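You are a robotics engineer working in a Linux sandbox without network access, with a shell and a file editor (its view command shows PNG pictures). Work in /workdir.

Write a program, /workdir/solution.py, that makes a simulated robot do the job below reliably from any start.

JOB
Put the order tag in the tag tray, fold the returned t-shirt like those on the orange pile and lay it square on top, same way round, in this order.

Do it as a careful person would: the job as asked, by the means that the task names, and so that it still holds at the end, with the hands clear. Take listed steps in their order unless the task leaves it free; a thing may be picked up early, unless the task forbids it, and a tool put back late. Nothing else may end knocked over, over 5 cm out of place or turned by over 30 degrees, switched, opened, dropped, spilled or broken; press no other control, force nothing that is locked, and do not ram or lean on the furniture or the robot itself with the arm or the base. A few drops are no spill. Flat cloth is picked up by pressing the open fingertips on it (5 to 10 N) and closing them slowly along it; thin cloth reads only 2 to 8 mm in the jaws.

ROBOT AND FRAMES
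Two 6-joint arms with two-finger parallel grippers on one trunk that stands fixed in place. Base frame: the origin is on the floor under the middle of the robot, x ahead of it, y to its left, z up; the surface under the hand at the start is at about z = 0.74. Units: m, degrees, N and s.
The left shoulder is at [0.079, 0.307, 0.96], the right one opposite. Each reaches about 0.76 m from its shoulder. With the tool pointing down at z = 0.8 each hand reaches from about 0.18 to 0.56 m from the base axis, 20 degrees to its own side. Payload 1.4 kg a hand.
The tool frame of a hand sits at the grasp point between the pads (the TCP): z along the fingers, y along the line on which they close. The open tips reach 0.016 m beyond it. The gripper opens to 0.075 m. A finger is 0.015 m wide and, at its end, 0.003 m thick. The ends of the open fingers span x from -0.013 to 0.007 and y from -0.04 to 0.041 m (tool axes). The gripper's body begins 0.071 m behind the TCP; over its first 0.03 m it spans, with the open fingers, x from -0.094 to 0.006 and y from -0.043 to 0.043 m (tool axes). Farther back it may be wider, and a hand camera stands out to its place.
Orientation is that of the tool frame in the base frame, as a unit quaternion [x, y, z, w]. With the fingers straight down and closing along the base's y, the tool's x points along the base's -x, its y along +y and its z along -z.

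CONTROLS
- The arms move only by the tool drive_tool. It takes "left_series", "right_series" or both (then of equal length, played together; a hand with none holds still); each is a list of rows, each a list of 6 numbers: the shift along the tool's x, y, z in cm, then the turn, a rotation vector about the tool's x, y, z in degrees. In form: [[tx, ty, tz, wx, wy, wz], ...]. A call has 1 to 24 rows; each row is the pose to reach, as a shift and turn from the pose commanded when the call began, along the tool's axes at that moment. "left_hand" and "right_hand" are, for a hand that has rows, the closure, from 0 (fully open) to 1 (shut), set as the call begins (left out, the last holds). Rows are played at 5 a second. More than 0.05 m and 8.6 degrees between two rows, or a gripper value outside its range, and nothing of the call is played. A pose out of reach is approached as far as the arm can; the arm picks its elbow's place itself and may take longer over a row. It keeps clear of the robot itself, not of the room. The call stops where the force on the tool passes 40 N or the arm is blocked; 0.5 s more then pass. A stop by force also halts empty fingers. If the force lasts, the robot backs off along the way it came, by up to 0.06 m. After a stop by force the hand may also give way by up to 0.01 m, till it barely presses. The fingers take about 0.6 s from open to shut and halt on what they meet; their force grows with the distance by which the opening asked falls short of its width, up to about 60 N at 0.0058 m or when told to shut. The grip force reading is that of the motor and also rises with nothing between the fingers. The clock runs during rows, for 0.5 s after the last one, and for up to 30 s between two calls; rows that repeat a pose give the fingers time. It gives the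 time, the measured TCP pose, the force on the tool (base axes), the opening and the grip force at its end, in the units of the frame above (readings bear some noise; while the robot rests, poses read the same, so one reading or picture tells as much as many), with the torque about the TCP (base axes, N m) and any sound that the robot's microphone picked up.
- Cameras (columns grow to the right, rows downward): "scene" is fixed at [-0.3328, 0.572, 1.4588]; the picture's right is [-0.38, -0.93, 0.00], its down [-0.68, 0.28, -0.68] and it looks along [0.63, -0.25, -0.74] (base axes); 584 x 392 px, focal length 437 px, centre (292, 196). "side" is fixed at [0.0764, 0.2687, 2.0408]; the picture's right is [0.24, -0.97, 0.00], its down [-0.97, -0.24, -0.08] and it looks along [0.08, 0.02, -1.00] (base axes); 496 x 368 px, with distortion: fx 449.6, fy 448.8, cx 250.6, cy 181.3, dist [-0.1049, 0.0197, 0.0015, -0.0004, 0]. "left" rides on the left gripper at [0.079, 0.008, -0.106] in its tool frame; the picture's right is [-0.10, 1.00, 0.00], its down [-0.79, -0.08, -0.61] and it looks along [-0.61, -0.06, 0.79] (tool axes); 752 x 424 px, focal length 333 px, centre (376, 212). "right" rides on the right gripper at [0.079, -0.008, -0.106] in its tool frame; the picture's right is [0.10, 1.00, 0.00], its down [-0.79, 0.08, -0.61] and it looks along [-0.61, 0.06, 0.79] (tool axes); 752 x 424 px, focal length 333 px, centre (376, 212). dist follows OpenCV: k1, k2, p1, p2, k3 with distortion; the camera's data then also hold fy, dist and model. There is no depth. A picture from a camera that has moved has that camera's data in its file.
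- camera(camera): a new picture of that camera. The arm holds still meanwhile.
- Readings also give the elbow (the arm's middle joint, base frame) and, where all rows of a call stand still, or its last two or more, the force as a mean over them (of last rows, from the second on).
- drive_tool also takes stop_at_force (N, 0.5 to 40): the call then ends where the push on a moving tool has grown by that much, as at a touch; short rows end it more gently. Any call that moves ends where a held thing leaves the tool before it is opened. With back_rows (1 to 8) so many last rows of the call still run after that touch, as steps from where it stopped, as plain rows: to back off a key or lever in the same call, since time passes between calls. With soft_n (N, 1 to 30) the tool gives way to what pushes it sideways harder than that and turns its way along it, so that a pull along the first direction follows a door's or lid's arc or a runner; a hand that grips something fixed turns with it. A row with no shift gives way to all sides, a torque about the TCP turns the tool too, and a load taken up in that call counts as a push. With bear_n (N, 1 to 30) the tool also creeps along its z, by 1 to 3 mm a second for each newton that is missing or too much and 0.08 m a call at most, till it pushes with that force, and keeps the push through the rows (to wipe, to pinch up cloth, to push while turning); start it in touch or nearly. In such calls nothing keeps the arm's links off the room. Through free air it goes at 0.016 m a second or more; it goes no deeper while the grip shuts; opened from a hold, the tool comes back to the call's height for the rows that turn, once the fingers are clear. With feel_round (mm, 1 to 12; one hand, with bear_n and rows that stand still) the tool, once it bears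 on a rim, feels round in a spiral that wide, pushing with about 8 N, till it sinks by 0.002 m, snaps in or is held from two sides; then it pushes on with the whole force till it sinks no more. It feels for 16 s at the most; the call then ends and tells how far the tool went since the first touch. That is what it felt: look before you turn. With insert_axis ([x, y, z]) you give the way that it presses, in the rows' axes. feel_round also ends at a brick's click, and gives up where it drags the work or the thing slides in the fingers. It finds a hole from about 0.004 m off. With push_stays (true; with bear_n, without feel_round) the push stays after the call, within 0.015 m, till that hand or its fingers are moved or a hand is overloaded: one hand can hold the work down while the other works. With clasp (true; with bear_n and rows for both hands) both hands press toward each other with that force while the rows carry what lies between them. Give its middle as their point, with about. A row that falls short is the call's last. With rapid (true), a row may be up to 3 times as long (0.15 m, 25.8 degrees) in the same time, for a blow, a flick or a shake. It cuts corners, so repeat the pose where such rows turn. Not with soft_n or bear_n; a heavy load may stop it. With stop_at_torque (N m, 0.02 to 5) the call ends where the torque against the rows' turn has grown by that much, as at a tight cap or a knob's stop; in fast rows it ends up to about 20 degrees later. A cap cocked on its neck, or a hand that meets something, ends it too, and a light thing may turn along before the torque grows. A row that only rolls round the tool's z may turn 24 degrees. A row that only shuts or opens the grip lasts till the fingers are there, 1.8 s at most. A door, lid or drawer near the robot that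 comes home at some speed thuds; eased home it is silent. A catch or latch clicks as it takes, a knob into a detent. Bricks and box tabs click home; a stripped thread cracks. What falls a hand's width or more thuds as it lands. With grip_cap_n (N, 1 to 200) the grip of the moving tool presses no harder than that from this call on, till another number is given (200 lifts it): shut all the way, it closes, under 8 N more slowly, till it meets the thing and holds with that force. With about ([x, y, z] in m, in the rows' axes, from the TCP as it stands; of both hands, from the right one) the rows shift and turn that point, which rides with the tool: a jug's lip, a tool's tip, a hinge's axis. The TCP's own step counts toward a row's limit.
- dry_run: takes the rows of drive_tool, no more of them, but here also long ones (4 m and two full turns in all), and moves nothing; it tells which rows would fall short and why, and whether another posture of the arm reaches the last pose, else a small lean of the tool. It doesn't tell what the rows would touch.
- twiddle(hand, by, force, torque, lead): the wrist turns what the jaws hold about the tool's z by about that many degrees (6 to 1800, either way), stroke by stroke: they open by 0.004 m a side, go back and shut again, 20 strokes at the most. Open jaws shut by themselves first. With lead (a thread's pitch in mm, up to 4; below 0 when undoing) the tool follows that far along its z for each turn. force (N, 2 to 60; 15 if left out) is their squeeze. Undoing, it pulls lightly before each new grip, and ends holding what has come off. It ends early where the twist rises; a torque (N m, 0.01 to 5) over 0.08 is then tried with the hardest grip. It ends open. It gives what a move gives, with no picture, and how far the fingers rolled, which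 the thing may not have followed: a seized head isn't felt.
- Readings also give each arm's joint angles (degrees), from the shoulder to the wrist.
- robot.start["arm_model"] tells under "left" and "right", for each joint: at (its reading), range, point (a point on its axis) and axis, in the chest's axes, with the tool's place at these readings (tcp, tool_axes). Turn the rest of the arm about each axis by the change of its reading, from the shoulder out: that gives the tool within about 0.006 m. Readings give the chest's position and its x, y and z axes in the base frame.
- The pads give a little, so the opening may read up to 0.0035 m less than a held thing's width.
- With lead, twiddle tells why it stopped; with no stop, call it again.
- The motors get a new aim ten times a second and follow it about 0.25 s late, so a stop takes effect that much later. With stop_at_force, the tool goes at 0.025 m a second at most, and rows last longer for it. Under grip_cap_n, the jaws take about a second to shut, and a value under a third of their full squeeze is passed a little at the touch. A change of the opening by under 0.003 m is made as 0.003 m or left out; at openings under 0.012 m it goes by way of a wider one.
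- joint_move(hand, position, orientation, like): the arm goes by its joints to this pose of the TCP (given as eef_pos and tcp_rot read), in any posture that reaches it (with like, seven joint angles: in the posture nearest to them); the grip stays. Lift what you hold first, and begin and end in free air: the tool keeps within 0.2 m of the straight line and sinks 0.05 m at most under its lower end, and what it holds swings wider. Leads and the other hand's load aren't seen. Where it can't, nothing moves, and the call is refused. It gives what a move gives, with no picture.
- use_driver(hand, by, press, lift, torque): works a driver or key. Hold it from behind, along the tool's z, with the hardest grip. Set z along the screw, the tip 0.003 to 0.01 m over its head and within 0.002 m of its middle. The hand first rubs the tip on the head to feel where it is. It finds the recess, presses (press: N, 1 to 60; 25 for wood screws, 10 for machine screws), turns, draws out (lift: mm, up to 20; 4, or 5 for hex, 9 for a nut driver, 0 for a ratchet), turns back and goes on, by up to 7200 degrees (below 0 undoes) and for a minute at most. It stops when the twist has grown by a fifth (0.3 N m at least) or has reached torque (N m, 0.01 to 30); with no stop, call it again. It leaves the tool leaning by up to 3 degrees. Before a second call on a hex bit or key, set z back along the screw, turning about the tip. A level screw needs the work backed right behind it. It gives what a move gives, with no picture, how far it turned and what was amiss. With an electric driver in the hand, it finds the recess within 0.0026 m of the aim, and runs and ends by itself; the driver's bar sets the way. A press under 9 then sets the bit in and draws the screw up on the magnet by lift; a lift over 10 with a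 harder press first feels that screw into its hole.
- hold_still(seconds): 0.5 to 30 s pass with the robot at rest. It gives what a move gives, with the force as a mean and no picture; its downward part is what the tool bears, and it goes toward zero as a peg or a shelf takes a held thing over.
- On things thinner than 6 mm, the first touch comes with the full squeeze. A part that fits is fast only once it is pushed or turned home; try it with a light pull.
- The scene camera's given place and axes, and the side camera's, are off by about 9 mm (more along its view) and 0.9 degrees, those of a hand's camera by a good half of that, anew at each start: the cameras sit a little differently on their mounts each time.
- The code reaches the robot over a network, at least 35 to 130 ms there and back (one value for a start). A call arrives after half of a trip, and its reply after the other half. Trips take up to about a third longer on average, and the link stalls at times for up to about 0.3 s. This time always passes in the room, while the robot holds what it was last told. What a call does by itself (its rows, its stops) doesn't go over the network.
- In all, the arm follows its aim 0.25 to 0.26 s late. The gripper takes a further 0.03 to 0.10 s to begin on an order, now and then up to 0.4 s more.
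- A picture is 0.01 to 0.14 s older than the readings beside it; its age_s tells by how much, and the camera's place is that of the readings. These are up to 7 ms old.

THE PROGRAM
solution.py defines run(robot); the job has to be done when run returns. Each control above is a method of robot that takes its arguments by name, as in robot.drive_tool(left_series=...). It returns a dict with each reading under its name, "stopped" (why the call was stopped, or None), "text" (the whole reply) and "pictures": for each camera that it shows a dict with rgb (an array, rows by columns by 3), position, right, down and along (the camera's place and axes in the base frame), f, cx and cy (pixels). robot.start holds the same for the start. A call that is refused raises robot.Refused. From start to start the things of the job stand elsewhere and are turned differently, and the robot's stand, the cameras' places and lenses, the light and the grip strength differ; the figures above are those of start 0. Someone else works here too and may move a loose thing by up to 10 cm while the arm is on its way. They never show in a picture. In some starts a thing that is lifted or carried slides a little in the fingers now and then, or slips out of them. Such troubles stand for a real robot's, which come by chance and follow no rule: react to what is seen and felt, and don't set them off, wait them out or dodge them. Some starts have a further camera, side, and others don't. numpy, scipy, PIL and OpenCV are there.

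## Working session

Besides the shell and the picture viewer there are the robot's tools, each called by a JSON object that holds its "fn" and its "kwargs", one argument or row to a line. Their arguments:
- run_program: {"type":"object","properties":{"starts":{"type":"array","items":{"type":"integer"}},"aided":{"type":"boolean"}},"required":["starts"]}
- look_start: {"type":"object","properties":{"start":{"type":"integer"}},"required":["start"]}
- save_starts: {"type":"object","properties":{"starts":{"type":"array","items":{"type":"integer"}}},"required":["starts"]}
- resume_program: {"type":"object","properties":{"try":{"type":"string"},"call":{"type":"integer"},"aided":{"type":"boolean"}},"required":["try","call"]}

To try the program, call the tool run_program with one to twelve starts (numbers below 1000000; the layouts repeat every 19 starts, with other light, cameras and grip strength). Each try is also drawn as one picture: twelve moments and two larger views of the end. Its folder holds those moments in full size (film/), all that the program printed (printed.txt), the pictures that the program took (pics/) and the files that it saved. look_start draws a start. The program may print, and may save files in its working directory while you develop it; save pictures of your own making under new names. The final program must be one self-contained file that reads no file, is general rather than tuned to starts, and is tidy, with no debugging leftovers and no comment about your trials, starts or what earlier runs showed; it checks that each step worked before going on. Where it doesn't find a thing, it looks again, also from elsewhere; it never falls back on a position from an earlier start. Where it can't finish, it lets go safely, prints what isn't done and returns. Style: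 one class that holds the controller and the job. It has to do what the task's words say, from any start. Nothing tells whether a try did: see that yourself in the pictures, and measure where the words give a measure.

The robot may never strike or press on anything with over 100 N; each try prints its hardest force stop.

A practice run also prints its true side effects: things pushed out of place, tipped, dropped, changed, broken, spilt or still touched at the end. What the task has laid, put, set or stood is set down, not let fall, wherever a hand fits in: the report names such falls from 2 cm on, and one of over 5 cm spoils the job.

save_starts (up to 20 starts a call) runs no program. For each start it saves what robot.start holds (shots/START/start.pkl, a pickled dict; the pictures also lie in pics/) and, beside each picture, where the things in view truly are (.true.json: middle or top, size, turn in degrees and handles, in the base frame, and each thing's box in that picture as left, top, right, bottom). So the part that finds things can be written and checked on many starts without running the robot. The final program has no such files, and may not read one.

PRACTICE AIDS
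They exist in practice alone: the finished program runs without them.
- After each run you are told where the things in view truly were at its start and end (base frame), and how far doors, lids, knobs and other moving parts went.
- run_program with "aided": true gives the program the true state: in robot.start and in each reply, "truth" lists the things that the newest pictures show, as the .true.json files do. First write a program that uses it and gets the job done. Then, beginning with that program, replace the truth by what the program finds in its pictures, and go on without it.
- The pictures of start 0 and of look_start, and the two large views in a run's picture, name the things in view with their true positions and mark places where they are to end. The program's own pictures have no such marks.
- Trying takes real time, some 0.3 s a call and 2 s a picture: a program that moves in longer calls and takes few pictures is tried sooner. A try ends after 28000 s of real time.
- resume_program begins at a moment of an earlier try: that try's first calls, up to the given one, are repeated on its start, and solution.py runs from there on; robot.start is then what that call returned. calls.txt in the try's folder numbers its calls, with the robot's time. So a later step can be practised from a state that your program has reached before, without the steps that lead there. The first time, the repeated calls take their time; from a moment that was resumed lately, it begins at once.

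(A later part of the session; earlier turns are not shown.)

{"fn": "run_program", "kwargs": {
  "starts": [38,39,44,45,41,42,46,48,49,51,53,56],
  "aided": true
}}

```text
start 38: the program ran to its end; ended at 876 s after 742 calls; force stops 1, the hardest at 41 N; side effects: rn pile was pushed out of place; rn pile was pushed out of place; picture: runs/036_start38/film.png
truly, at the start (base frame, m): order tag middle [0.008, 0.515, 0.749], turned 1.0 degrees; tray top [0.163, 0.573, 0.744], turned -45.0 degrees; returned t-shirt middle [0.397, 0.339, 0.762], its own corners (two of the hem, then the upper outer ends) [[0.373, 0.289, 0.743], [0.397, 0.346, 0.742], [0.462, 0.311, 0.741], [0.291, 0.401, 0.742]], the middle of its top edge [0.411, 0.395, 0.742], 22% lying open; tag tray middle [0.163, 0.573, 0.757], turned -45.0 degrees; folded orange t-shirt middle [0.654, 0.029, 0.792], turned -69.0 degrees; folded orange t-shirt middle [0.657, 0.024, 0.771], turned -67.0 degrees; folded orange t-shirt middle [0.659, 0.033, 0.75], turned -70.0 degrees
truly, at the end (base frame, m): order tag middle [0.166, 0.575, 0.753], turned -20.0 degrees; tray top [0.163, 0.573, 0.744], turned -45.0 degrees; returned t-shirt middle [0.397, 0.339, 0.762], its own corners (two of the hem, then the upper outer ends) [[0.373, 0.289, 0.743], [0.397, 0.346, 0.742], [0.462, 0.311, 0.741], [0.291, 0.401, 0.742]], the middle of its top edge [0.411, 0.395, 0.742], 22% lying open; tag tray middle [0.163, 0.573, 0.757], turned -45.0 degrees

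start 39: the program ran to its end; ended at 918 s after 627 calls; force stops 1, the hardest at 40 N; side effects: rn tray was pushed out of place; picture: runs/036_start39/film.png
truly, at the start (base frame, m): order tag middle [0.455, -0.061, 0.749], turned 67.0 degrees; tray top [0.6, -0.139, 0.744], turned 154.0 degrees; returned t-shirt middle [0.317, -0.415, 0.762], its own corners (two of the hem, then the upper outer ends) [[0.265, -0.396, 0.743], [0.324, -0.414, 0.742], [0.297, -0.482, 0.741], [0.367, -0.303, 0.742]], the middle of its top edge [0.374, -0.423, 0.742], 22% lying open; folded orange t-shirt middle [0.177, -0.623, 0.792], turned -102.0 degrees; folded orange t-shirt middle [0.175, -0.633, 0.771], turned -101.0 degrees; folded orange t-shirt middle [0.182, -0.628, 0.75], turned -104.0 degrees
truly, at the end (base frame, m): order tag middle [0.468, -0.677, 0.753], turned 21.0 degrees; tray top [0.447, -0.666, 0.744], turned 159.0 degrees; returned t-shirt middle [0.479, -0.299, 0.753], its own corners (two of the hem, then the upper outer ends) [[0.557, -0.474, 0.746], [0.705, -0.363, 0.743], [0.478, -0.247, 0.741], [0.32, -0.263, 0.759]], the middle of its top edge [0.424, -0.193, 0.742], 57% lying open; folded orange t-shirt middle [0.177, -0.623, 0.792], turned -102.0 degrees; folded orange t-shirt middle [0.175, -0.633, 0.771], turned -101.0 degrees; folded orange t-shirt middle [0.182, -0.628, 0.75], turned -104.0 degrees; tag tray middle [0.447, -0.666, 0.757], turned 159.0 degrees

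start 44: the program ran to its end; ended at 541 s after 372 calls; force stops 0; side effects: rn tray was pushed out of place; picture: runs/036_start44/film.png
truly, at the start (base frame, m): order tag middle [0.358, -0.201, 0.749], turned -40.0 degrees; tray top [0.611, -0.144, 0.744], turned 47.0 degrees; returned t-shirt middle [0.305, -0.424, 0.762], its own corners (two of the hem, then the upper outer ends) [[0.251, -0.412, 0.743], [0.312, -0.421, 0.742], [0.294, -0.493, 0.741], [0.339, -0.305, 0.742]], the middle of its top edge [0.363, -0.423, 0.742], 22% lying open; tag tray middle [0.611, -0.144, 0.757], turned 47.0 degrees
truly, at the end (base frame, m): order tag middle [0.423, -0.672, 0.753], turned 20.0 degrees; tray top [0.434, -0.675, 0.744], turned 46.0 degrees; returned t-shirt middle [0.444, -0.335, 0.746], its own corners (two of the hem, then the upper outer ends) [[0.438, -0.071, 0.742], [0.678, -0.258, 0.76], [0.526, -0.525, 0.741], [0.275, -0.212, 0.744]], the middle of its top edge [0.439, -0.407, 0.742], 77% lying open; folded orange t-shirt middle [0.092, -0.699, 0.792], turned -148.0 degrees; folded orange t-shirt middle [0.083, -0.71, 0.771], turned -146.0 degrees; folded orange t-shirt middle [0.092, -0.71, 0.75], turned -149.0 degrees; tag tray middle [0.434, -0.675, 0.757], turned 46.0 degrees

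start 45: the program ran to its end; ended at 1066 s after 859 calls; force stops 6, the hardest at 42 N; side effects: rn pile was pushed out of place; rn pile was pushed out of place; rn pile was pushed out of place; picture: runs/036_start45/film.png
truly, at the start (base frame, m): order tag middle [0.062, 0.477, 0.749], turned 97.0 degrees; tray top [0.163, 0.573, 0.744], turned -45.0 degrees; returned t-shirt middle [0.438, 0.234, 0.762], its own corners (two of the hem, then the upper outer ends) [[0.426, 0.18, 0.743], [0.436, 0.241, 0.742], [0.507, 0.223, 0.741], [0.319, 0.268, 0.742]], the middle of its top edge [0.437, 0.292, 0.742], 22% lying open; tag tray middle [0.163, 0.573, 0.757], turned -45.0 degrees; folded orange t-shirt middle [0.661, 0.065, 0.792], turned -13.0 degrees; folded orange t-shirt middle [0.671, 0.064, 0.771], turned -11.0 degrees; folded orange t-shirt middle [0.667, 0.07, 0.75], turned -14.0 degrees
truly, at the end (base frame, m): order tag middle [0.169, 0.581, 0.753], turned 75.0 degrees; tray top [0.166, 0.565, 0.744], turned -44.0 degrees; returned t-shirt middle [0.438, 0.234, 0.762], its own corners (two of the hem, then the upper outer ends) [[0.426, 0.18, 0.743], [0.436, 0.241, 0.742], [0.507, 0.223, 0.741], [0.319, 0.268, 0.742]], the middle of its top edge [0.437, 0.292, 0.742], 22% lying open; tag tray middle [0.166, 0.565, 0.757], turned -44.0 degrees; folded orange t-shirt middle [0.503, 0.677, 0.75], turned -51.0 degrees

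start 41: the program ran to its end; ended at 736 s after 534 calls; force stops 0; side effects: rn tray was pushed out of place; picture: runs/036_start41/film.png
truly, at the start (base frame, m): order tag middle [0.508, 0.039, 0.749], turned 97.0 degrees; tray top [0.57, 0.19, 0.744], turned -90.0 degrees; returned t-shirt middle [0.52, -0.23, 0.762], its own corners (two of the hem, then the upper outer ends) [[0.484, -0.273, 0.743], [0.521, -0.223, 0.742], [0.576, -0.273, 0.741], [0.432, -0.145, 0.742]], the middle of its top edge [0.547, -0.179, 0.742], 22% lying open; tag tray middle [0.57, 0.19, 0.757], turned -90.0 degrees
truly, at the end (base frame, m): order tag middle [0.526, 0.361, 0.753], turned 80.0 degrees; tray top [0.518, 0.362, 0.744], turned -90.0 degrees; returned t-shirt middle [0.503, -0.007, 0.748], its own corners (two of the hem, then the upper outer ends) [[0.697, 0.133, 0.742], [0.686, -0.123, 0.76], [0.42, -0.198, 0.75], [0.36, 0.168, 0.742]], the middle of its top edge [0.306, -0.04, 0.742], 74% lying open; folded orange t-shirt middle [0.542, -0.622, 0.792], turned -115.0 degrees; tag tray middle [0.518, 0.362, 0.757], turned -90.0 degrees; folded orange t-shirt middle [0.54, -0.627, 0.771], turned -113.0 degrees

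start 42: the program ran to its end; ended at 666 s after 454 calls; force stops 0; side effects: rn tray was pushed out of place; picture: runs/036_start42/film.png
truly, at the start (base frame, m): order tag middle [0.39, 0.147, 0.749], turned 71.0 degrees; tray top [0.52, 0.24, 0.744], turned -90.0 degrees; returned t-shirt middle [0.519, -0.112, 0.762], its own corners (two of the hem, then the upper outer ends) [[0.477, -0.148, 0.743], [0.522, -0.106, 0.742], [0.567, -0.164, 0.741], [0.447, -0.013, 0.742]], the middle of its top edge [0.554, -0.067, 0.742], 22% lying open; tag tray middle [0.52, 0.24, 0.757], turned -90.0 degrees
truly, at the end (base frame, m): order tag middle [0.371, 0.411, 0.753], turned 53.0 degrees; tray top [0.368, 0.408, 0.744], turned -90.0 degrees; returned t-shirt middle [0.398, -0.069, 0.744], its own corners (two of the hem, then the upper outer ends) [[0.609, 0.109, 0.743], [0.635, -0.207, 0.75], [0.268, -0.249, 0.752], [0.243, 0.112, 0.753]], the middle of its top edge [0.212, -0.081, 0.726], 91% lying open; tag tray middle [0.368, 0.408, 0.757], turned -90.0 degrees; folded orange t-shirt middle [0.552, -0.478, 0.792], turned -108.0 degrees; folded orange t-shirt middle [0.552, -0.488, 0.771], turned -107.0 degrees; folded orange t-shirt middle [0.559, -0.482, 0.75], turned -109.0 degrees; ear plug box middle [0.38, 0.773, 0.783], turned -88.0 degrees

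start 46: the program ran to its end; ended at 905 s after 621 calls; force stops 0; side effects: rn tray was pushed out of place; picture: runs/036_start46/film.png
truly, at the start (base frame, m): order tag middle [0.288, 0.207, 0.749], turned -154.0 degrees; tray top [0.456, 0.311, 0.744], turned -175.0 degrees; returned t-shirt middle [0.469, 0.04, 0.762], its own corners (two of the hem, then the upper outer ends) [[0.422, 0.011, 0.743], [0.472, 0.046, 0.742], [0.509, -0.017, 0.741], [0.411, 0.149, 0.742]], the middle of its top edge [0.51, 0.081, 0.742], 22% lying open; tag tray middle [0.456, 0.311, 0.757], turned -175.0 degrees; folded orange t-shirt middle [0.457, -0.297, 0.792], turned -120.0 degrees; folded orange t-shirt middle [0.454, -0.301, 0.771], turned -119.0 degrees; folded orange t-shirt middle [0.462, -0.299, 0.75], turned -122.0 degrees
truly, at the end (base frame, m): order tag middle [0.471, 0.492, 0.753], turned -86.0 degrees; tray top [0.467, 0.49, 0.744], turned -174.0 degrees; returned t-shirt middle [0.439, 0.06, 0.746], its own corners (two of the hem, then the upper outer ends) [[0.675, 0.17, 0.745], [0.629, -0.081, 0.742], [0.281, -0.085, 0.757], [0.34, 0.174, 0.756]], the middle of its top edge [0.249, 0.104, 0.742], 85% lying open; tag tray middle [0.467, 0.49, 0.757], turned -174.0 degrees; folded orange t-shirt middle [0.457, -0.299, 0.792], turned -119.0 degrees; folded orange t-shirt middle [0.454, -0.302, 0.771], turned -119.0 degrees; folded orange t-shirt middle [0.462, -0.299, 0.75], turned -122.0 degrees

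start 48: the program ran to its end; ended at 988 s after 724 calls; force stops 0; side effects: none; picture: runs/036_start48/film.png
truly, at the start (base frame, m): order tag middle [0.348, 0.186, 0.749], turned 33.0 degrees; tray top [0.52, 0.34, 0.744], turned -90.0 degrees; returned t-shirt middle [0.501, 0.033, 0.762], its own corners (two of the hem, then the upper outer ends) [[0.448, 0.017, 0.743], [0.506, 0.038, 0.742], [0.524, -0.033, 0.741], [0.475, 0.153, 0.742]], the middle of its top edge [0.552, 0.061, 0.742], 22% lying open; tag tray middle [0.52, 0.34, 0.757], turned -90.0 degrees; folded orange t-shirt middle [0.549, -0.314, 0.792], turned -63.0 degrees
truly, at the end (base frame, m): order tag middle [0.528, 0.375, 0.753], turned 96.0 degrees; tray top [0.523, 0.343, 0.744], turned -89.0 degrees; returned t-shirt middle [0.511, -0.32, 0.816], its own corners (two of the hem, then the upper outer ends) [[0.559, -0.262, 0.809], [0.605, -0.385, 0.823], [0.508, -0.403, 0.815], [0.506, -0.265, 0.816]], the middle of its top edge [0.625, -0.278, 0.804], 28% lying open; folded orange t-shirt middle [0.535, -0.309, 0.792], turned -65.0 degrees; folded orange t-shirt middle [0.544, -0.318, 0.771], turned -64.0 degrees; tag tray middle [0.523, 0.343, 0.757], turned -89.0 degrees; folded orange t-shirt middle [0.542, -0.316, 0.75], turned -64.0 degrees

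start 49: the program ran to its end; ended at 979 s after 665 calls; force stops 0; side effects: none; picture: runs/036_start49/film.png
truly, at the start (base frame, m): order tag middle [0.348, -0.02, 0.749], turned -177.0 degrees; tray top [0.52, 0.14, 0.744], turned -90.0 degrees; returned t-shirt middle [0.444, -0.234, 0.762], its own corners (two of the hem, then the upper outer ends) [[0.389, -0.239, 0.743], [0.45, -0.23, 0.742], [0.453, -0.304, 0.741], [0.443, -0.111, 0.742]], the middle of its top edge [0.499, -0.217, 0.742], 22% lying open; tag tray middle [0.52, 0.14, 0.757], turned -90.0 degrees
truly, at the end (base frame, m): order tag middle [0.521, 0.135, 0.753], turned -167.0 degrees; tray top [0.522, 0.139, 0.744], turned -90.0 degrees; returned t-shirt middle [0.48, -0.599, 0.815], its own corners (two of the hem, then the upper outer ends) [[0.573, -0.608, 0.816], [0.547, -0.673, 0.811], [0.458, -0.634, 0.811], [0.492, -0.507, 0.773]], the middle of its top edge [0.586, -0.651, 0.804], 30% lying open; ear plug box middle [0.38, 0.673, 0.783], turned -88.0 degrees; folded orange t-shirt middle [0.5, -0.61, 0.792], turned -112.0 degrees; folded orange t-shirt middle [0.502, -0.621, 0.771], turned -111.0 degrees; folded orange t-shirt middle [0.502, -0.621, 0.75], turned -111.0 degrees

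start 51: the program ran to its end; ended at 941 s after 654 calls; force stops 3, the hardest at 54 N; side effects: rn pile was pushed out of place; rn tray was pushed out of place; rn pile was pushed out of place; picture: runs/036_start51/film.png
truly, at the start (base frame, m): order tag middle [0.33, 0.279, 0.749], turned -76.0 degrees; tray top [0.52, 0.24, 0.744], turned -90.0 degrees; returned t-shirt middle [0.403, -0.171, 0.762], its own corners (two of the hem, then the upper outer ends) [[0.35, -0.188, 0.743], [0.408, -0.166, 0.742], [0.427, -0.237, 0.741], [0.376, -0.052, 0.742]], the middle of its top edge [0.453, -0.143, 0.742], 22% lying open; tag tray middle [0.52, 0.24, 0.757], turned -90.0 degrees
truly, at the end (base frame, m): order tag middle [0.527, 0.405, 0.753], turned -97.0 degrees; tray top [0.525, 0.41, 0.744], turned -90.0 degrees; returned t-shirt middle [0.475, 0.0, 0.749], its own corners (two of the hem, then the upper outer ends) [[0.684, 0.127, 0.77], [0.665, -0.146, 0.749], [0.341, -0.174, 0.766], [0.37, 0.226, 0.755]], the middle of its top edge [0.279, 0.009, 0.742], 91% lying open; folded orange t-shirt middle [0.446, -0.342, 0.761], turned -93.0 degrees; tag tray middle [0.525, 0.41, 0.757], turned -90.0 degrees; ear plug box middle [0.38, 0.773, 0.783], turned -88.0 degrees; folded orange t-shirt middle [0.324, -0.147, 0.75], turned -88.0 degrees

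start 53: the program ran to its end; ended at 1323 s after 951 calls; force stops 6, the hardest at 51 N; side effects: rn pile was pushed out of place; picture: runs/036_start53/film.png
truly, at the start (base frame, m): order tag middle [0.422, 0.035, 0.749], turned 90.0 degrees; tray top [0.47, 0.19, 0.744], turned -90.0 degrees; returned t-shirt middle [0.434, -0.149, 0.762], its own corners (two of the hem, then the upper outer ends) [[0.396, -0.189, 0.743], [0.436, -0.142, 0.742], [0.487, -0.195, 0.741], [0.352, -0.058, 0.742]], the middle of its top edge [0.464, -0.1, 0.742], 22% lying open; tag tray middle [0.47, 0.19, 0.757], turned -90.0 degrees
truly, at the end (base frame, m): order tag middle [0.474, 0.197, 0.753], turned 77.0 degrees; tray top [0.473, 0.194, 0.744], turned -90.0 degrees; returned t-shirt middle [0.286, -0.734, 0.815], its own corners (two of the hem, then the upper outer ends) [[0.396, -0.763, 0.812], [0.307, -0.838, 0.812], [0.246, -0.752, 0.814], [0.344, -0.68, 0.815]], the middle of its top edge [0.357, -0.815, 0.804], 29% lying open; tag tray middle [0.473, 0.194, 0.757], turned -90.0 degrees; folded orange t-shirt middle [0.303, -0.743, 0.792], turned -139.0 degrees; folded orange t-shirt middle [0.297, -0.753, 0.771], turned -139.0 degrees; folded orange t-shirt middle [0.297, -0.753, 0.75], turned -139.0 degrees
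Not done: put pile back (the pile is not back in its place).

start 56: the program ran to its end; ended at 1058 s after 734 calls; force stops 0; side effects: rn pile was pushed out of place; rn pile was pushed out of place; picture: runs/036_start56/film.png
truly, at the start (base frame, m): order tag middle [0.334, 0.178, 0.749], turned -40.0 degrees; tray top [0.514, 0.204, 0.744], turned -177.0 degrees; returned t-shirt middle [0.466, -0.232, 0.762], its own corners (two of the hem, then the upper outer ends) [[0.417, -0.257, 0.743], [0.47, -0.226, 0.742], [0.5, -0.293, 0.741], [0.419, -0.118, 0.742]], the middle of its top edge [0.511, -0.196, 0.742], 22% lying open; tag tray middle [0.514, 0.204, 0.757], turned -177.0 degrees
truly, at the end (base frame, m): order tag middle [0.523, 0.21, 0.753], turned -101.0 degrees; tray top [0.521, 0.206, 0.744], turned -177.0 degrees; returned t-shirt middle [0.55, -0.521, 0.774], its own corners (two of the hem, then the upper outer ends) [[0.616, -0.48, 0.767], [0.621, -0.527, 0.777], [0.518, -0.59, 0.769], [0.546, -0.475, 0.768]], the middle of its top edge [0.645, -0.506, 0.779], 22% lying open; ear plug box middle [0.43, 0.723, 0.783], turned -88.0 degrees
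Not done: put pile back (the pile is not back in its place).
```

```bash
cd /workdir; for n in 41 42 46 39 44; do echo "== $n"; grep -v "pinch \|shirt area" runs/036_start$n/trace.txt | cut -c1-170 | head -70; done
```

```text
== 41
[0] t=0/0 STEP survey
[49] t=50/85 STEP put_tag_in_tray
[77] t=90/116 STEP fold_and_pile
[85] t=97/123 tray from [ 0.57   0.185 89.487] to [ 0.52   0.36  89.487]
[101] t=119/143 TRAY True [ 0.52   0.358 89.137] [0.518, 0.362, 0.757] -90.0
[125] t=146/169 grasp any
[142] t=173/344 width 0.43
[142] t=173/345 lay 0.43 [0.4 0.  0. ] 0.25
[161] t=199/429 grasp ('sleeve', 'hem', False)
[176] t=221/525 width 0.346
[176] t=221/526 lay 0.346 [ 0.66 -0.05 -7.5 ] -0.34
[195] t=248/606 grasp ('sleeve', 'hem', False)
[208] t=267/691 width 0.325
[208] t=267/692 lay 0.325 [ 0.66 -0.05 -7.5 ] -0.34
[227] t=294/772 grasp ('hem', 'hem', True)
[241] t=317/870 width 0.257
[241] t=317/871 lay 0.257 [0.67 0.   0.  ] -0.42
[260] t=345/954 grasp ('sleeve', 'sleeve', False)
[275] t=365/1041 width 0.421
[275] t=365/1042 lay 0.421 [ 0.31 -0.02  0.  ] 0.33
[294] t=392/1134 grasp ('hem', 'hem', True)
[309] t=417/1237 width 0.311
[309] t=417/1238 lay 0.311 [0.67 0.   0.  ] -0.42
[328] t=445/1348 FLAT [ 7.01000e-01 -3.00000e-03  1.79197e+02]
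[365] t=500/1514 EMPTY ['left']
[391] t=532/1634 STRIP
[391] t=532/1634 FAILED RuntimeError('the t-shirt is not folded neatly')
[391] t=532/1634 SETDOWN {'left': False, 'right': False}
[393] t=534/1636 STEP fold_and_pile
[413] t=554/1658 grasp None
[413] t=554/1658 fetch
[436] t=587/1755 grasp any
[449] t=605/1831 width 0.46
[449] t=605/1832 lay 0.46 [0.4 0.  0. ] 0.25
[468] t=630/1910 grasp ('sleeve', 'hem', True)
[482] t=654/2016 width 0.355
[482] t=654/2017 lay 0.355 [  0.37   0.07 -15.  ] 0.34
[501] t=684/2096 grasp ('hem', 'hem', True)
[515] t=708/2180 width 0.273
[515] t=708/2181 lay 0.273 [0.67 0.   0.  ] -0.42
[534] t=736/2252 FAILED line 2025, in logged
    try: step()
         ~~~~^^
  File "solution.py", line 1891, in fold_and_pile
    shirt, packet = self.fold(*self.spread(self.watch(self.hanging_place())))
                               ~~~~~~~~~~~^^^^^^^^^^^^^^^^^^^^^^^^^^^^^^^^^^
  File "solution.py", line 2008, in spread
    r=super().spread(*a); s.state('flat'); s.say('FLAT',r[1]); return r
  File "solution.py", line 1389, in spread
    final = self.shake_out(shirt, place, tried)
  File "solution.py", line 1365, in shake_out
    grasp = self.plan_grasp(shirt, place, tried)
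  File "solution.py", line 2001, in plan_grasp
    if s.lays>=BUDGET: raise Budget()
                       ^^^^^^^^^^^^^^
<run_path>.Budget

[534] t=736/2252 Traceback (most recent call last):
  File "solution.py", line 2033, in run
    try: main(s)
         ~~~~^^^
  File "solution.py", line 2039, in main
    def main(s): s.work()
                 ~~~~~~^^
  File "solution.py", line 1932, in work
    while steps and self.persist(steps[0], MOST_TRIES):
                    ~~~~~~~~~~~~^^^^^^^^^^^^^^^^^^^^^^
  File "solution.py", line 2029, in persist
    return super().persist(logged,tries)
           ~~~~~~~~~~~~~~~^^^^^^^^^^^^^^
== 42
[0] t=0/0 STEP survey
[49] t=51/94 STEP put_tag_in_tray
[63] t=78/112 STOP stopped in row 4 (left hand): the held thing left the tool; the commanded pose is now the measured one
[63] t=78/112 SHORT left cmd [0.525 0.248 0.82 ] read [0.413 0.171 0.819] 25.614 [1.7, -0.6, -0.6]
[93] t=110/141 STEP fold_and_pile
[101] t=117/150 tray from [ 0.539  0.22  87.144] to [ 0.38   0.4   87.144]
[117] t=141/171 TRAY True [ 0.393  0.397 86.702] [0.368, 0.408, 0.757] -90.0
[129] t=155/183 grasp any
[138] t=168/250 EMPTY ['left']
[149] t=181/379 width 0.285
[149] t=181/381 lay 0.285 [ 0.36 -0.09  0.  ] 0.25
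[168] t=212/505 grasp ('sleeve', 'hem', True)
[178] t=231/622 SHORT left cmd [0.431 0.12  1.134] read [0.433 0.08  1.144] 10.343 [-1.5, -12.1, -1.7]
[178] t=231/622 width None
[178] t=231/622 SETDOWN {'left': True, 'right': True}
[178] t=231/623 lay 0.153 [ 0.39 -0.13  0.  ] 0.2
[181] t=240/707 SHORT left cmd [ 0.394 -0.024  0.765] read [0.433 0.012 0.752] 12.402 [5.9, -9.2, 23.4]
[181] t=240/707 SHORT right cmd [ 0.393 -0.183  0.765] read [ 0.422 -0.138  0.769] 12.858 [4.0, 13.1, -0.9]
[182] t=242/722 SHORT right cmd [ 0.422 -0.138  0.769] read [ 0.396 -0.178  0.764] 12.485 [0.9, -0.5, -0.2]
[183] t=243/730 SHORT left cmd [0.433 0.012 0.821] read [0.397 0.055 0.808] 18.068 [2.0, -0.1, -0.3]
[196] t=256/744 grasp any
[210] t=277/859 width 0.298
[210] t=277/861 lay 0.298 [ 0.36 -0.09  0.  ] 0.25
[229] t=304/971 grasp any
[243] t=328/1106 width 0.407
[243] t=328/1107 lay 0.407 [ 0.37 -0.07  0.  ] 0.25
[262] t=358/1212 grasp ('hem', 'sleeve', False)
[276] t=383/1364 width 0.341
[276] t=383/1365 lay 0.341 [ 0.65 -0.07 15.  ] -0.34
[295] t=411/1444 grasp ('hem', 'hem', True)
[309] t=436/1548 width 0.248
[309] t=436/1548 lay 0.248 [0.65 0.   0.  ] -0.42
[328] t=464/1635 grasp ('sleeve', 'hem', False)
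[340] t=485/1716 width 0.305
[340] t=485/1717 lay 0.305 [  0.64  -0.04 -15.  ] -0.34
[359] t=517/1819 grasp ('hem', 'sleeve', False)
[372] t=542/1940 width 0.33
[372] t=542/1941 lay 0.33 [ 0.65 -0.06 15.  ] -0.34
[391] t=571/2031 grasp ('hem', 'hem', True)
[403] t=594/2120 width 0.252
[403] t=594/2121 lay 0.252 [0.65 0.   0.  ] -0.42
[422] t=622/2190 grasp ('sleeve', 'sleeve', False)
[435] t=640/2252 width 0.404
[435] t=640/2254 lay 0.404 [ 0.28 -0.09  0.  ] 0.33
[454] t=666/2336 FAILED line 2025, in logged
    try: step()
         ~~~~^^
  File "solution.py", line 1891, in fold_and_pile
    shirt, packet = self.fold(*self.spread(self.watch(self.hanging_place())))
                               ~~~~~~~~~~~^^^^^^^^^^^^^^^^^^^^^^^^^^^^^^^^^^
  File "solution.py", line 2008, in spread
    r=super().spread(*a); s.state('flat'); s.say('FLAT',r[1]); return r
  File "solution.py", line 1389, in spread
    final = self.shake_out(shirt, place, tried)
  File "solution.py", line 1365, in shake_out
    grasp = self.plan_grasp(shirt, place, tried)
  File "solution.py", line 2001, in plan_grasp
    if s.lays>=BUDGET: raise Budget()
                       ^^^^^^^^^^^^^^
<run_path>.Budget

[454] t=666/2336 Traceback (most recent call last):
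  File "solution.py", line 2033, in run
    try: main(s)
         ~~~~^^^
  File "solution.py", line 2039, in main
    def main(s): s.work()
                 ~~~~~~^^
  File "solution.py", line 1932, in work
    while steps and self.persist(steps[0], MOST_TRIES):
== 46
[0] t=0/0 STEP survey
[53] t=57/102 STEP put_tag_in_tray
[81] t=99/135 STEP fold_and_pile
[89] t=106/143 tray from [0.453 0.319 6.279] to [0.46  0.5   6.279]
[105] t=127/163 TRAY True [0.461 0.499 6.497] [0.467, 0.49, 0.757] -174.0
[117] t=141/177 grasp any
[134] t=168/323 width 0.391
[134] t=168/325 lay 0.391 [0.35 0.08 0.  ] 0.25
[153] t=194/418 grasp ('hem', 'sleeve', False)
[166] t=218/525 width 0.287
[166] t=218/526 lay 0.287 [0.26 0.04 0.  ] 0.33
[186] t=247/621 grasp ('hem', 'hem', True)
[198] t=271/721 width 0.26
[198] t=271/722 lay 0.26 [ 0.63  0.05 -5.  ] -0.42
[217] t=300/799 FLAT [6.36000e-01 4.80000e-02 1.73548e+02]
[343] t=469/1259 STRIP
[368] t=506/1417 PACKET False [ 0.595  0.083 -2.834  0.204  0.206] out 0.029 sun None
[368] t=506/1417 FAILED RuntimeError('the t-shirt is not folded neatly')
[368] t=506/1417 SETDOWN {'left': False, 'right': False}
[370] t=508/1418 STEP fold_and_pile
[390] t=530/1440 grasp any
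[403] t=554/1593 width 0.226
[403] t=554/1594 lay 0.226 [0.35 0.02 0.  ] 0.25
[422] t=584/1727 grasp any
[432] t=604/1843 width 0.19
[432] t=604/1845 lay 0.19 [0.35 0.01 0.  ] 0.25
[451] t=636/1990 grasp ('hem', 'hem', True)
[471] t=666/2110 width 0.526
[471] t=666/2111 lay 0.526 [0.26 0.1  0.  ] 0.33
[490] t=694/2201 grasp ('hem', 'hem', True)
[504] t=719/2292 width 0.356
[504] t=719/2293 lay 0.356 [0.26 0.06 0.  ] 0.33
[523] t=745/2383 grasp ('sleeve', 'hem', True)
[537] t=771/2488 width 0.279
[537] t=771/2489 lay 0.279 [0.26 0.04 0.  ] 0.33
[557] t=805/2661 grasp ('sleeve', 'sleeve', False)
[570] t=830/2740 width 0.344
[570] t=830/2741 lay 0.344 [0.26 0.06 0.  ] 0.33
[589] t=856/2798 grasp ('hem', 'hem', True)
[602] t=876/2859 width 0.264
[602] t=876/2860 lay 0.264 [ 0.63  0.05 -5.  ] -0.42
[621] t=905/2918 FAILED line 2025, in logged
    try: step()
         ~~~~^^
  File "solution.py", line 1891, in fold_and_pile
    shirt, packet = self.fold(*self.spread(self.watch(self.hanging_place())))
                               ~~~~~~~~~~~^^^^^^^^^^^^^^^^^^^^^^^^^^^^^^^^^^
  File "solution.py", line 2008, in spread
    r=super().spread(*a); s.state('flat'); s.say('FLAT',r[1]); return r
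  File "solution.py", line 1389, in spread
    final = self.shake_out(shirt, place, tried)
  File "solution.py", line 1365, in shake_out
    grasp = self.plan_grasp(shirt, place, tried)
  File "solution.py", line 2001, in plan_grasp
    if s.lays>=BUDGET: raise Budget()
                       ^^^^^^^^^^^^^^
<run_path>.Budget

[621] t=905/2918 Traceback (most recent call last):
  File "solution.py", line 2033, in run
    try: main(s)
         ~~~~^^^
  File "solution.py", line 2039, in main
    def main(s): s.work()
                 ~~~~~~^^
  File "solution.py", line 1932, in work
    while steps and self.persist(steps[0], MOST_TRIES):
                    ~~~~~~~~~~~~^^^^^^^^^^^^^^^^^^^^^^
  File "solution.py", line 2029, in persist
    return super().persist(logged,tries)
== 39
[0] t=0/0 STEP survey
[49] t=51/104 STEP put_tag_in_tray
[77] t=92/139 STEP fold_and_pile
[85] t=100/149 tray from [ 6.05000e-01 -1.13000e-01  1.56212e+02] to [  0.48   -0.64  156.212]
[102] t=128/177 TRAY True [  0.479  -0.645 155.756] [0.455, -0.656, 0.757] 153.0
[126] t=154/204 grasp None
[126] t=154/204 fetch
[149] t=186/362 grasp any
[162] t=208/496 width 0.393
[162] t=208/497 lay 0.393 [ 0.42 -0.41 45.  ] 0.25
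[165] t=218/572 SHORT left cmd [ 0.255 -0.287  0.761] read [ 0.291 -0.278  0.784] 14.826 [3.5, -2.8, 1.4]
[165] t=218/572 SETDOWN {'left': True, 'right': True}
[169] t=223/614 SHORT left cmd [ 0.291 -0.277  0.837] read [ 0.281 -0.267  0.793] 5.683 [1.2, -2.4, -1.2]
[169] t=223/614 SHORT right cmd [ 0.541 -0.564  0.825] read [ 0.554 -0.545  0.79 ] 4.134 [-0.4, -0.1, -1.8]
[199] t=256/674 grasp ('sleeve', 'sleeve', False)
[212] t=276/773 width 0.418
[212] t=276/774 lay 0.418 [ 0.35 -0.36 30.  ] 0.33
[243] t=318/917 grasp ('sleeve', 'hem', True)
[252] t=334/1005 STOP stopped in row 13 (left hand): the held thing left the tool; the commanded pose is now the measured one
[252] t=334/1005 SHORT left cmd [ 0.422 -0.109  1.105] read [ 0.314 -0.242  0.813] 32.432 [-0.2, -0.4, 0.5]
[252] t=334/1005 SHORT right cmd [ 0.444 -0.342  1.094] read [ 0.511 -0.384  0.806] 41.096 [-1.0, -0.5, 0.3]
[252] t=334/1005 width None
[252] t=334/1005 SETDOWN {'left': True, 'right': True}
[281] t=373/1102 grasp any
[294] t=397/1256 width 0.349
[294] t=397/1257 lay 0.349 [ 0.4 -0.4 45. ] 0.25
[300] t=415/1416 SHORT left cmd [ 0.247 -0.286  0.837] read [ 0.264 -0.3    0.775] 52.442 [2.2, -5.8, 0.9]
[300] t=415/1416 SHORT right cmd [ 0.488 -0.553  0.826] read [ 0.487 -0.551  0.764] 0.91 [-0.8, 1.7, -0.7]
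[330] t=448/1477 grasp any
[343] t=469/1568 width 0.458
[343] t=469/1569 lay 0.458 [ 0.37 -0.37 37.5 ] 0.33
[343] t=469/1569 SETDOWN {'left': True, 'right': True}
[343] t=469/1570 lay 0.447 [ 0.42 -0.39 52.5 ] 0.2
[348] t=483/1661 STOP stopped in row 2 (left hand): the force on the tool passed its limit at 40 N (the readings are from after the stop); the commanded pose is now the m
[348] t=483/1661 SHORT left cmd [ 0.201 -0.287  0.76 ] read [ 0.215 -0.281  0.771] 0.812 [0.3, 0.5, 1.3]
[348] t=483/1661 SHORT right cmd [ 0.563 -0.561  0.754] read [ 0.579 -0.554  0.762] 3.133 [-3.6, 1.4, 0.7]
[363] t=500/1684 grasp ('hem', 'hem', True)
[376] t=523/1783 width 0.29
[376] t=523/1784 lay 0.29 [ 0.66 -0.14 20.  ] -0.42
[395] t=551/1870 FLAT [ 6.94000e-01 -1.37000e-01  2.00974e+02]
[469] t=648/2125 STRIP
[481] t=673/2156 PACKET False [ 0.506 -0.205 17.549  0.385  0.185] out 0.019 sun None
[493] t=702/2194 PACKET False [ 0.506 -0.206 17.925  0.384  0.184] out 0.019 sun None
[505] t=732/2232 PACKET False [ 0.506 -0.205 18.021  0.383  0.184] out 0.018 sun None
[505] t=732/2232 FAILED RuntimeError('the t-shirt is not folded neatly')
[505] t=732/2232 SETDOWN {'left': False, 'right': False}
[507] t=734/2234 STEP fold_and_pile
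[527] t=755/2254 grasp any
[537] t=775/2337 width 0.16
[537] t=775/2337 lay 0.16 [ 0.29 -0.3  22.5 ] 0.33
[556] t=800/2422 grasp ('sleeve', 'sleeve', False)
[571] t=827/2530 width 0.327
[571] t=827/2531 lay 0.327 [ 0.34 -0.34 30.  ] 0.33
[590] t=855/2611 grasp ('sleeve', 'hem', True)
[603] t=878/2697 width 0.346
[603] t=878/2699 lay 0.346 [  0.36  -0.1  -15.  ] 0.34
[603] t=878/2699 SETDOWN {'left': True, 'right': True}
[603] t=878/2700 lay 0.339 [ 0.42 -0.39 52.5 ] 0.2
[606] t=889/2745 SHORT left cmd [ 0.259 -0.303  0.762] read [ 0.29  -0.286  0.782] 15.18 [-0.1, 2.3, 0.8]
[608] t=896/2770 SHORT left cmd [ 0.29  -0.286  0.852] read [ 0.283 -0.283  0.78 ] 3.643 [2.5, -2.4, 1.0]
[608] t=896/2770 SHORT right cmd [ 0.538 -0.508  0.825] read [ 0.553 -0.487  0.796] 2.811 [-2.3, 1.0, -0.1]
[627] t=918/2800 FAILED line 2025, in logged
    try: step()
         ~~~~^^
  File "solution.py", line 1891, in fold_and_pile
    shirt, packet = self.fold(*self.spread(self.watch(self.hanging_place())))
                               ~~~~~~~~~~~^^^^^^^^^^^^^^^^^^^^^^^^^^^^^^^^^^
  File "solution.py", line 2008, in spread
    r=super().spread(*a); s.state('flat'); s.say('FLAT',r[1]); return r
  File "solution.py", line 1389, in spread
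== 44
[0] t=0/0 STEP survey
[45] t=50/82 STEP put_tag_in_tray
[73] t=90/114 STEP fold_and_pile
[81] t=98/126 tray from [ 0.62  -0.138 46.123] to [ 0.44  -0.68  46.123]
[98] t=126/153 TRAY True [ 0.44 -0.68 46.28] [0.434, -0.675, 0.757] 46.0
[122] t=152/176 grasp None
[122] t=152/176 fetch
[145] t=188/300 grasp any
[158] t=209/423 width 0.404
[158] t=209/424 lay 0.404 [ 0.45 -0.43 60.  ] 0.25
[189] t=252/565 grasp None
[189] t=252/565 fetch
[212] t=283/695 grasp any
[226] t=305/802 width 0.52
[226] t=305/803 lay 0.52 [ 0.46 -0.45 60.  ] 0.25
[226] t=305/804 SETDOWN {'left': True, 'right': True}
[226] t=305/805 lay 0.45 [ 0.46 -0.39 60.  ] 0.2
[246] t=337/915 grasp ('sleeve', 'sleeve', False)
[259] t=361/1017 width 0.448
[259] t=361/1018 lay 0.448 [ 0.37 -0.42 37.5 ] 0.33
[259] t=361/1018 SETDOWN {'left': True, 'right': True}
[259] t=361/1019 lay 0.438 [ 0.46 -0.39 60.  ] 0.2
[279] t=392/1131 grasp ('hem', 'sleeve', True)
[291] t=414/1235 width 0.283
[291] t=414/1236 lay 0.283 [ 0.36 -0.38 37.5 ] 0.33
[310] t=441/1368 grasp ('hem', 'hem', True)
[322] t=464/1484 width 0.287
[322] t=464/1485 lay 0.287 [ 0.66 -0.14 20.  ] -0.42
[341] t=492/1593 grasp ('sleeve', 'sleeve', False)
[353] t=513/1689 width 0.378
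[353] t=513/1690 lay 0.378 [ 0.38 -0.4  37.5 ] 0.33
[372] t=541/1801 FAILED line 2025, in logged
    try: step()
         ~~~~^^
  File "solution.py", line 1891, in fold_and_pile
    shirt, packet = self.fold(*self.spread(self.watch(self.hanging_place())))
                               ~~~~~~~~~~~^^^^^^^^^^^^^^^^^^^^^^^^^^^^^^^^^^
  File "solution.py", line 2008, in spread
    r=super().spread(*a); s.state('flat'); s.say('FLAT',r[1]); return r
  File "solution.py", line 1389, in spread
    final = self.shake_out(shirt, place, tried)
  File "solution.py", line 1365, in shake_out
    grasp = self.plan_grasp(shirt, place, tried)
  File "solution.py", line 2001, in plan_grasp
    if s.lays>=BUDGET: raise Budget()
                       ^^^^^^^^^^^^^^
<run_path>.Budget

[372] t=541/1801 Traceback (most recent call last):
  File "solution.py", line 2033, in run
    try: main(s)
         ~~~~^^^
  File "solution.py", line 2039, in main
    def main(s): s.work()
                 ~~~~~~^^
  File "solution.py", line 1932, in work
    while steps and self.persist(steps[0], MOST_TRIES):
                    ~~~~~~~~~~~~^^^^^^^^^^^^^^^^^^^^^^
  File "solution.py", line 2029, in persist
    return super().persist(logged,tries)
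           ~~~~~~~~~~~~~~~^^^^^^^^^^^^^^
  File "solution.py", line 1922, in persist
    step()
    ~~~~^^
  File "solution.py", line 2025, in logged
    try: step()
         ~~~~^^
  File "solution.py", line 1891, in fold_and_pile
    shirt, packet = self.fold(*self.spread(self.watch(self.hanging_place())))
                               ~~~~~~~~~~~^^^^^^^^^^^^^^^^^^^^^^^^^^^^^^^^^^
```

```bash
cd /workdir && f(){ grep "^\[" runs/036_start$1/trace.txt | grep -v "pinch \|shirt area\|Traceback\|FAILED line" | sed 's/t=[0-9]*\/[0-9]* //; s/array//g; s/; the commanded pose.*//; s/  */ /g' | cut -c1-230; }; for n in 38 45; do echo "== $n"; f $n | head -34; done
```

```text
== 38
[0] STEP survey
[49] STEP put_tag_in_tray
[77] STEP fold_and_pile
[89] pile guess [ 0.645 0.027 17.421] seen [ 0.642 0.032 22.975] [ 0.654 0.029 21. ] [[1.0, -6.0, 2.0], [6.0, 2.0, -1.0]]
[101] pile to [ 0.46 0.66 22.975]
[110] pile guess [0.625 0.095 4.404] seen [ 0.638 0.095 -0.826] [ 0.649 0.088 -2. ] [[0.0, -7.0, 1.0], [4.0, -4.0, -1.0]]
[129] drag left [0.582 0.129 0.812] [0.538 0.448 0.813] tilt [22, 14, 10, 8, 10] [10, 15, 17, 21, 20, 18, 24, 15, 19, 19, 15, 15, 17, 18, 6]
[133] pile guess [ 0.61 0.292 12.168] seen [ 0.594 0.293 -1.127] [0.662 0.084 7. ] [[-6.0, 3.0, -8.0], [-7.0, 203.0, -9.0]]
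[137] STOP stopped in row 2 (left hand): the force on the tool passed its limit at 41 N (the readings are from after the stop)
[137] SHORT left cmd [0.586 0.149 0.753] read [0.59 0.149 0.8 ] 4.192 [-3.8, -0.2, 14.2]
[142] pile guess [ 0.594 0.293 -1.127] seen [ 0.593 0.293 -1.264] [0.663 0.082 9. ] [[-1.0, 206.0, -11.0]]
[146] SHORT left cmd [0.588 0.262 0.754] read [0.622 0.251 0.783] 10.449 [-1.7, -8.9, 22.2]
[147] SHORT left cmd [0.621 0.221 0.883] read [0.605 0.234 0.839] 11.909 [-0.8, 0.1, -1.0]
[151] pile guess [ 0.595 0.373 -1.264] seen [0.611 0.359 0.594] [0.65 0.354 0. ] []
[154] SHORT left cmd [0.619 0.215 0.751] read [0.636 0.222 0.787] 9.279 [-5.0, -1.5, 17.3]
[155] SHORT left cmd [0.636 0.191 0.886] read [0.631 0.192 0.846] 10.066 [0.7, -0.1, -0.6]
[159] pile guess [0.611 0.359 0.594] seen [0.611 0.358 0.73 ] [0.651 0.354 0. ] []
[162] SHORT left cmd [0.619 0.214 0.751] read [0.637 0.22 0.787] 8.931 [-3.4, -1.3, 17.4]
[163] SHORT left cmd [0.637 0.189 0.886] read [0.631 0.189 0.847] 9.735 [0.5, 0.2, -0.9]
[167] pile guess [0.611 0.358 0.73 ] seen [0.61 0.359 0.797] [0.651 0.354 0. ] []
[170] SHORT left cmd [0.618 0.214 0.751] read [0.634 0.221 0.787] 9.034 [-6.1, -2.0, 19.7]
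[171] SHORT left cmd [0.635 0.191 0.886] read [0.629 0.191 0.846] 9.516 [2.5, -0.8, -1.0]
[175] pile guess [0.61 0.359 0.797] seen [0.611 0.358 0.72 ] [0.651 0.354 0. ] []
[178] SHORT left cmd [0.62 0.214 0.751] read [0.635 0.22 0.784] 7.443 [-6.5, -2.7, 17.2]
[183] pile guess [0.611 0.358 0.72 ] seen [0.613 0.361 0.705] [0.651 0.354 0. ] []
[187] SHORT left cmd [0.598 0.339 0.751] read [0.641 0.324 0.774] 11.384 [1.6, -6.4, 14.0]
[188] SHORT left cmd [0.641 0.294 0.873] read [0.621 0.306 0.828] 13.264 [0.1, -0.2, -1.4]
[200] FAILED RuntimeError('the pile is not to be seen')
[200] SETDOWN {'left': False, 'right': False}
[202] STEP fold_and_pile
[214] pile guess [ 0.676 0.237 21.95 ] seen [ 0.683 0.22 18.38 ] [ 0.714 0.213 17. ] [[-21.0, 191.0, -13.0], [-10.0, -3.0, -14.0]]
[238] pile to [ 0.46 0.66 18.38]
[238] SLID False [ 0.223 -0.44 0. ]
[262] grasp None
== 45
[0] STEP survey
[49] STEP put_tag_in_tray
[77] STEP fold_and_pile
[89] pile guess [6.56000e-01 4.50000e-02 2.56437e+02] seen [6.56000e-01 4.50000e-02 2.56544e+02] [6.61e-01 6.50e-02 7.70e+01] [[1.0, -10.0, 2.0], [6.0, -5.0, -1.0]]
[101] pile to [ 0.4 0.72 256.544]
[110] pile guess [ 6.47000e-01 -2.40000e-02 2.71353e+02] seen [ 6.47000e-01 -3.20000e-02 2.67178e+02] [ 6.49e-01 -1.50e-02 8.70e+01] [[-1.0, -8.0, 1.0], [3.0, -2.0, -1.0]]
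[119] pile guess [6.23000e-01 4.40000e-02 2.70524e+02] seen [6.32000e-01 2.90000e-02 2.77402e+02] [6.38e-01 4.50e-02 9.70e+01] [[0.0, -6.0, 1.0], [4.0, -1.0, -1.0]]
[128] pile guess [6.08000e-01 1.05000e-01 2.73787e+02] seen [6.15000e-01 1.03000e-01 2.77426e+02] [ 0.621 0.118 98. ] [[1.0, -5.0, 1.0], [5.0, -1.0, -1.0]]
[153] drag left [0.552 0.114 0.812] [0.565 0.412 0.813] tilt [16, 12, 10, 10, 14] [8, 12, 18, 21, 22, 23, 22, 21, 20, 20, 22, 20, 22, 22, 20, 23, 21, 21, 20, 23, 20]
[157] pile guess [ 0.63 0.404 256.565] seen [ 0.632 0.384 258.787] [ 0.631 0.402 79. ] [[-1.0, -9.0, 1.0], [1.0, -5.0, 0.0]]
[178] drag left [0.569 0.375 0.813] [0.339 0.711 0.813] tilt [14, 4, 0, 0, 8] [5, 12, 18, 18, 22, 20, 24, 20, 21, 21, 23, 23, 24, 22, 23, 27, 6]
[182] pile guess [ 0.497 0.56 258.358] seen [ 0.521 0.535 237.575] [ 0.485 0.579 81. ] [[-32.0, -78.0, -5.0], [-30.0, -75.0, -6.0]]
[191] pile guess [ 0.534 0.516 223.421] seen [ 0.551 0.49 198.55 ] [ 0.542 0.53 82. ] [[-48.0, -48.0, -24.0], [-20.0, -34.0, -19.0]]
[206] drag left [0.504 0.471 0.813] [0.391 0.669 0.813] tilt [4, 2, 2, 4, 8] [3, 9, 15, 21, 22, 21, 16, 18, 18, 15, 4]
[210] pile guess [ 0.491 0.594 223.924] seen [ 0.407 0.55 213.755] [ 0.595 0.468 54. ] [[66.0, 225.0, 51.0], [18.0, 34.0, 8.0]]
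[213] SHORT left cmd [0.495 0.441 0.749] read [0.481 0.459 0.784] 10.899 [-1.7, -3.7, 18.8]
[215] SHORT left cmd [0.325 0.435 1.062] read [0.31 0.446 1.018] 8.47 [2.2, 1.1, 0.6]
[220] pile guess [ 0.407 0.55 213.755] seen [ 0.398 0.543 212.402] [ 0.602 0.466 59. ] [[81.0, 230.0, 44.0], [18.0, 33.0, 7.0]]
[229] pile guess [ 0.43 0.596 230.121] seen [ 0.396 0.55 212.489] [ 0.602 0.466 59. ] [[81.0, 230.0, 44.0], [18.0, 33.0, 7.0]]
[238] pile guess [ 0.428 0.604 230.208] seen [ 0.452 0.528 284.449] [ 0.602 0.466 59. ] [[81.0, 230.0, 44.0], [18.0, 33.0, 7.0]]
[242] STOP stopped in row 5 (left hand): the force on the tool passed its limit at 40 N (the readings are from after the stop)
[242] SHORT left cmd [0.467 0.511 0.753] read [0.507 0.432 0.766] 3.085 [-2.3, 0.2, 1.1]
[247] pile guess [ 0.42 0.6 280.835] seen [ 0.438 0.571 228.624] [ 0.465 0.683 119. ] []
[251] STOP stopped in row 4 (left hand): the force on the tool passed its limit at 40 N (the readings are from after the stop)
[251] SHORT left cmd [0.435 0.543 0.757] read [0.502 0.458 0.785] 2.597 [4.3, -3.3, 7.5]
[256] pile guess [ 0.408 0.638 217.384] seen [ 0.428 0.604 195.496] [ 0.467 0.688 121. ] []
[259] SHORT left cmd [0.529 0.499 0.751] read [0.52 0.515 0.786] 10.226 [-1.8, -6.4, 23.5]
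[260] SHORT left cmd [0.533 0.487 0.886] read [0.533 0.489 0.849] 10.288 [2.6, 0.2, -0.9]
[264] pile guess [ 0.428 0.604 195.496] seen [ 0.424 0.602 193.825] [ 0.466 0.686 120. ] [[-185.0, -57.0, -61.0]]
[267] SHORT left cmd [0.518 0.49 0.752] read [0.511 0.504 0.785] 8.648 [-1.4, -5.9, 21.8]
[268] SHORT left cmd [0.521 0.475 0.884] read [0.522 0.475 0.849] 8.969 [2.6, 0.9, -1.9]
[272] pile guess [ 0.424 0.602 193.825] seen [ 0.433 0.569 226.592] [ 0.462 0.68 117. ] []
[276] SHORT left cmd [0.436 0.57 0.758] read [0.45 0.583 0.79 ] 8.457 [3.5, -11.1, 23.8]
[277] SHORT left cmd [0.472 0.562 0.889] read [0.46 0.564 0.854] 8.737 [-0.1, -0.6, -1.0]
```

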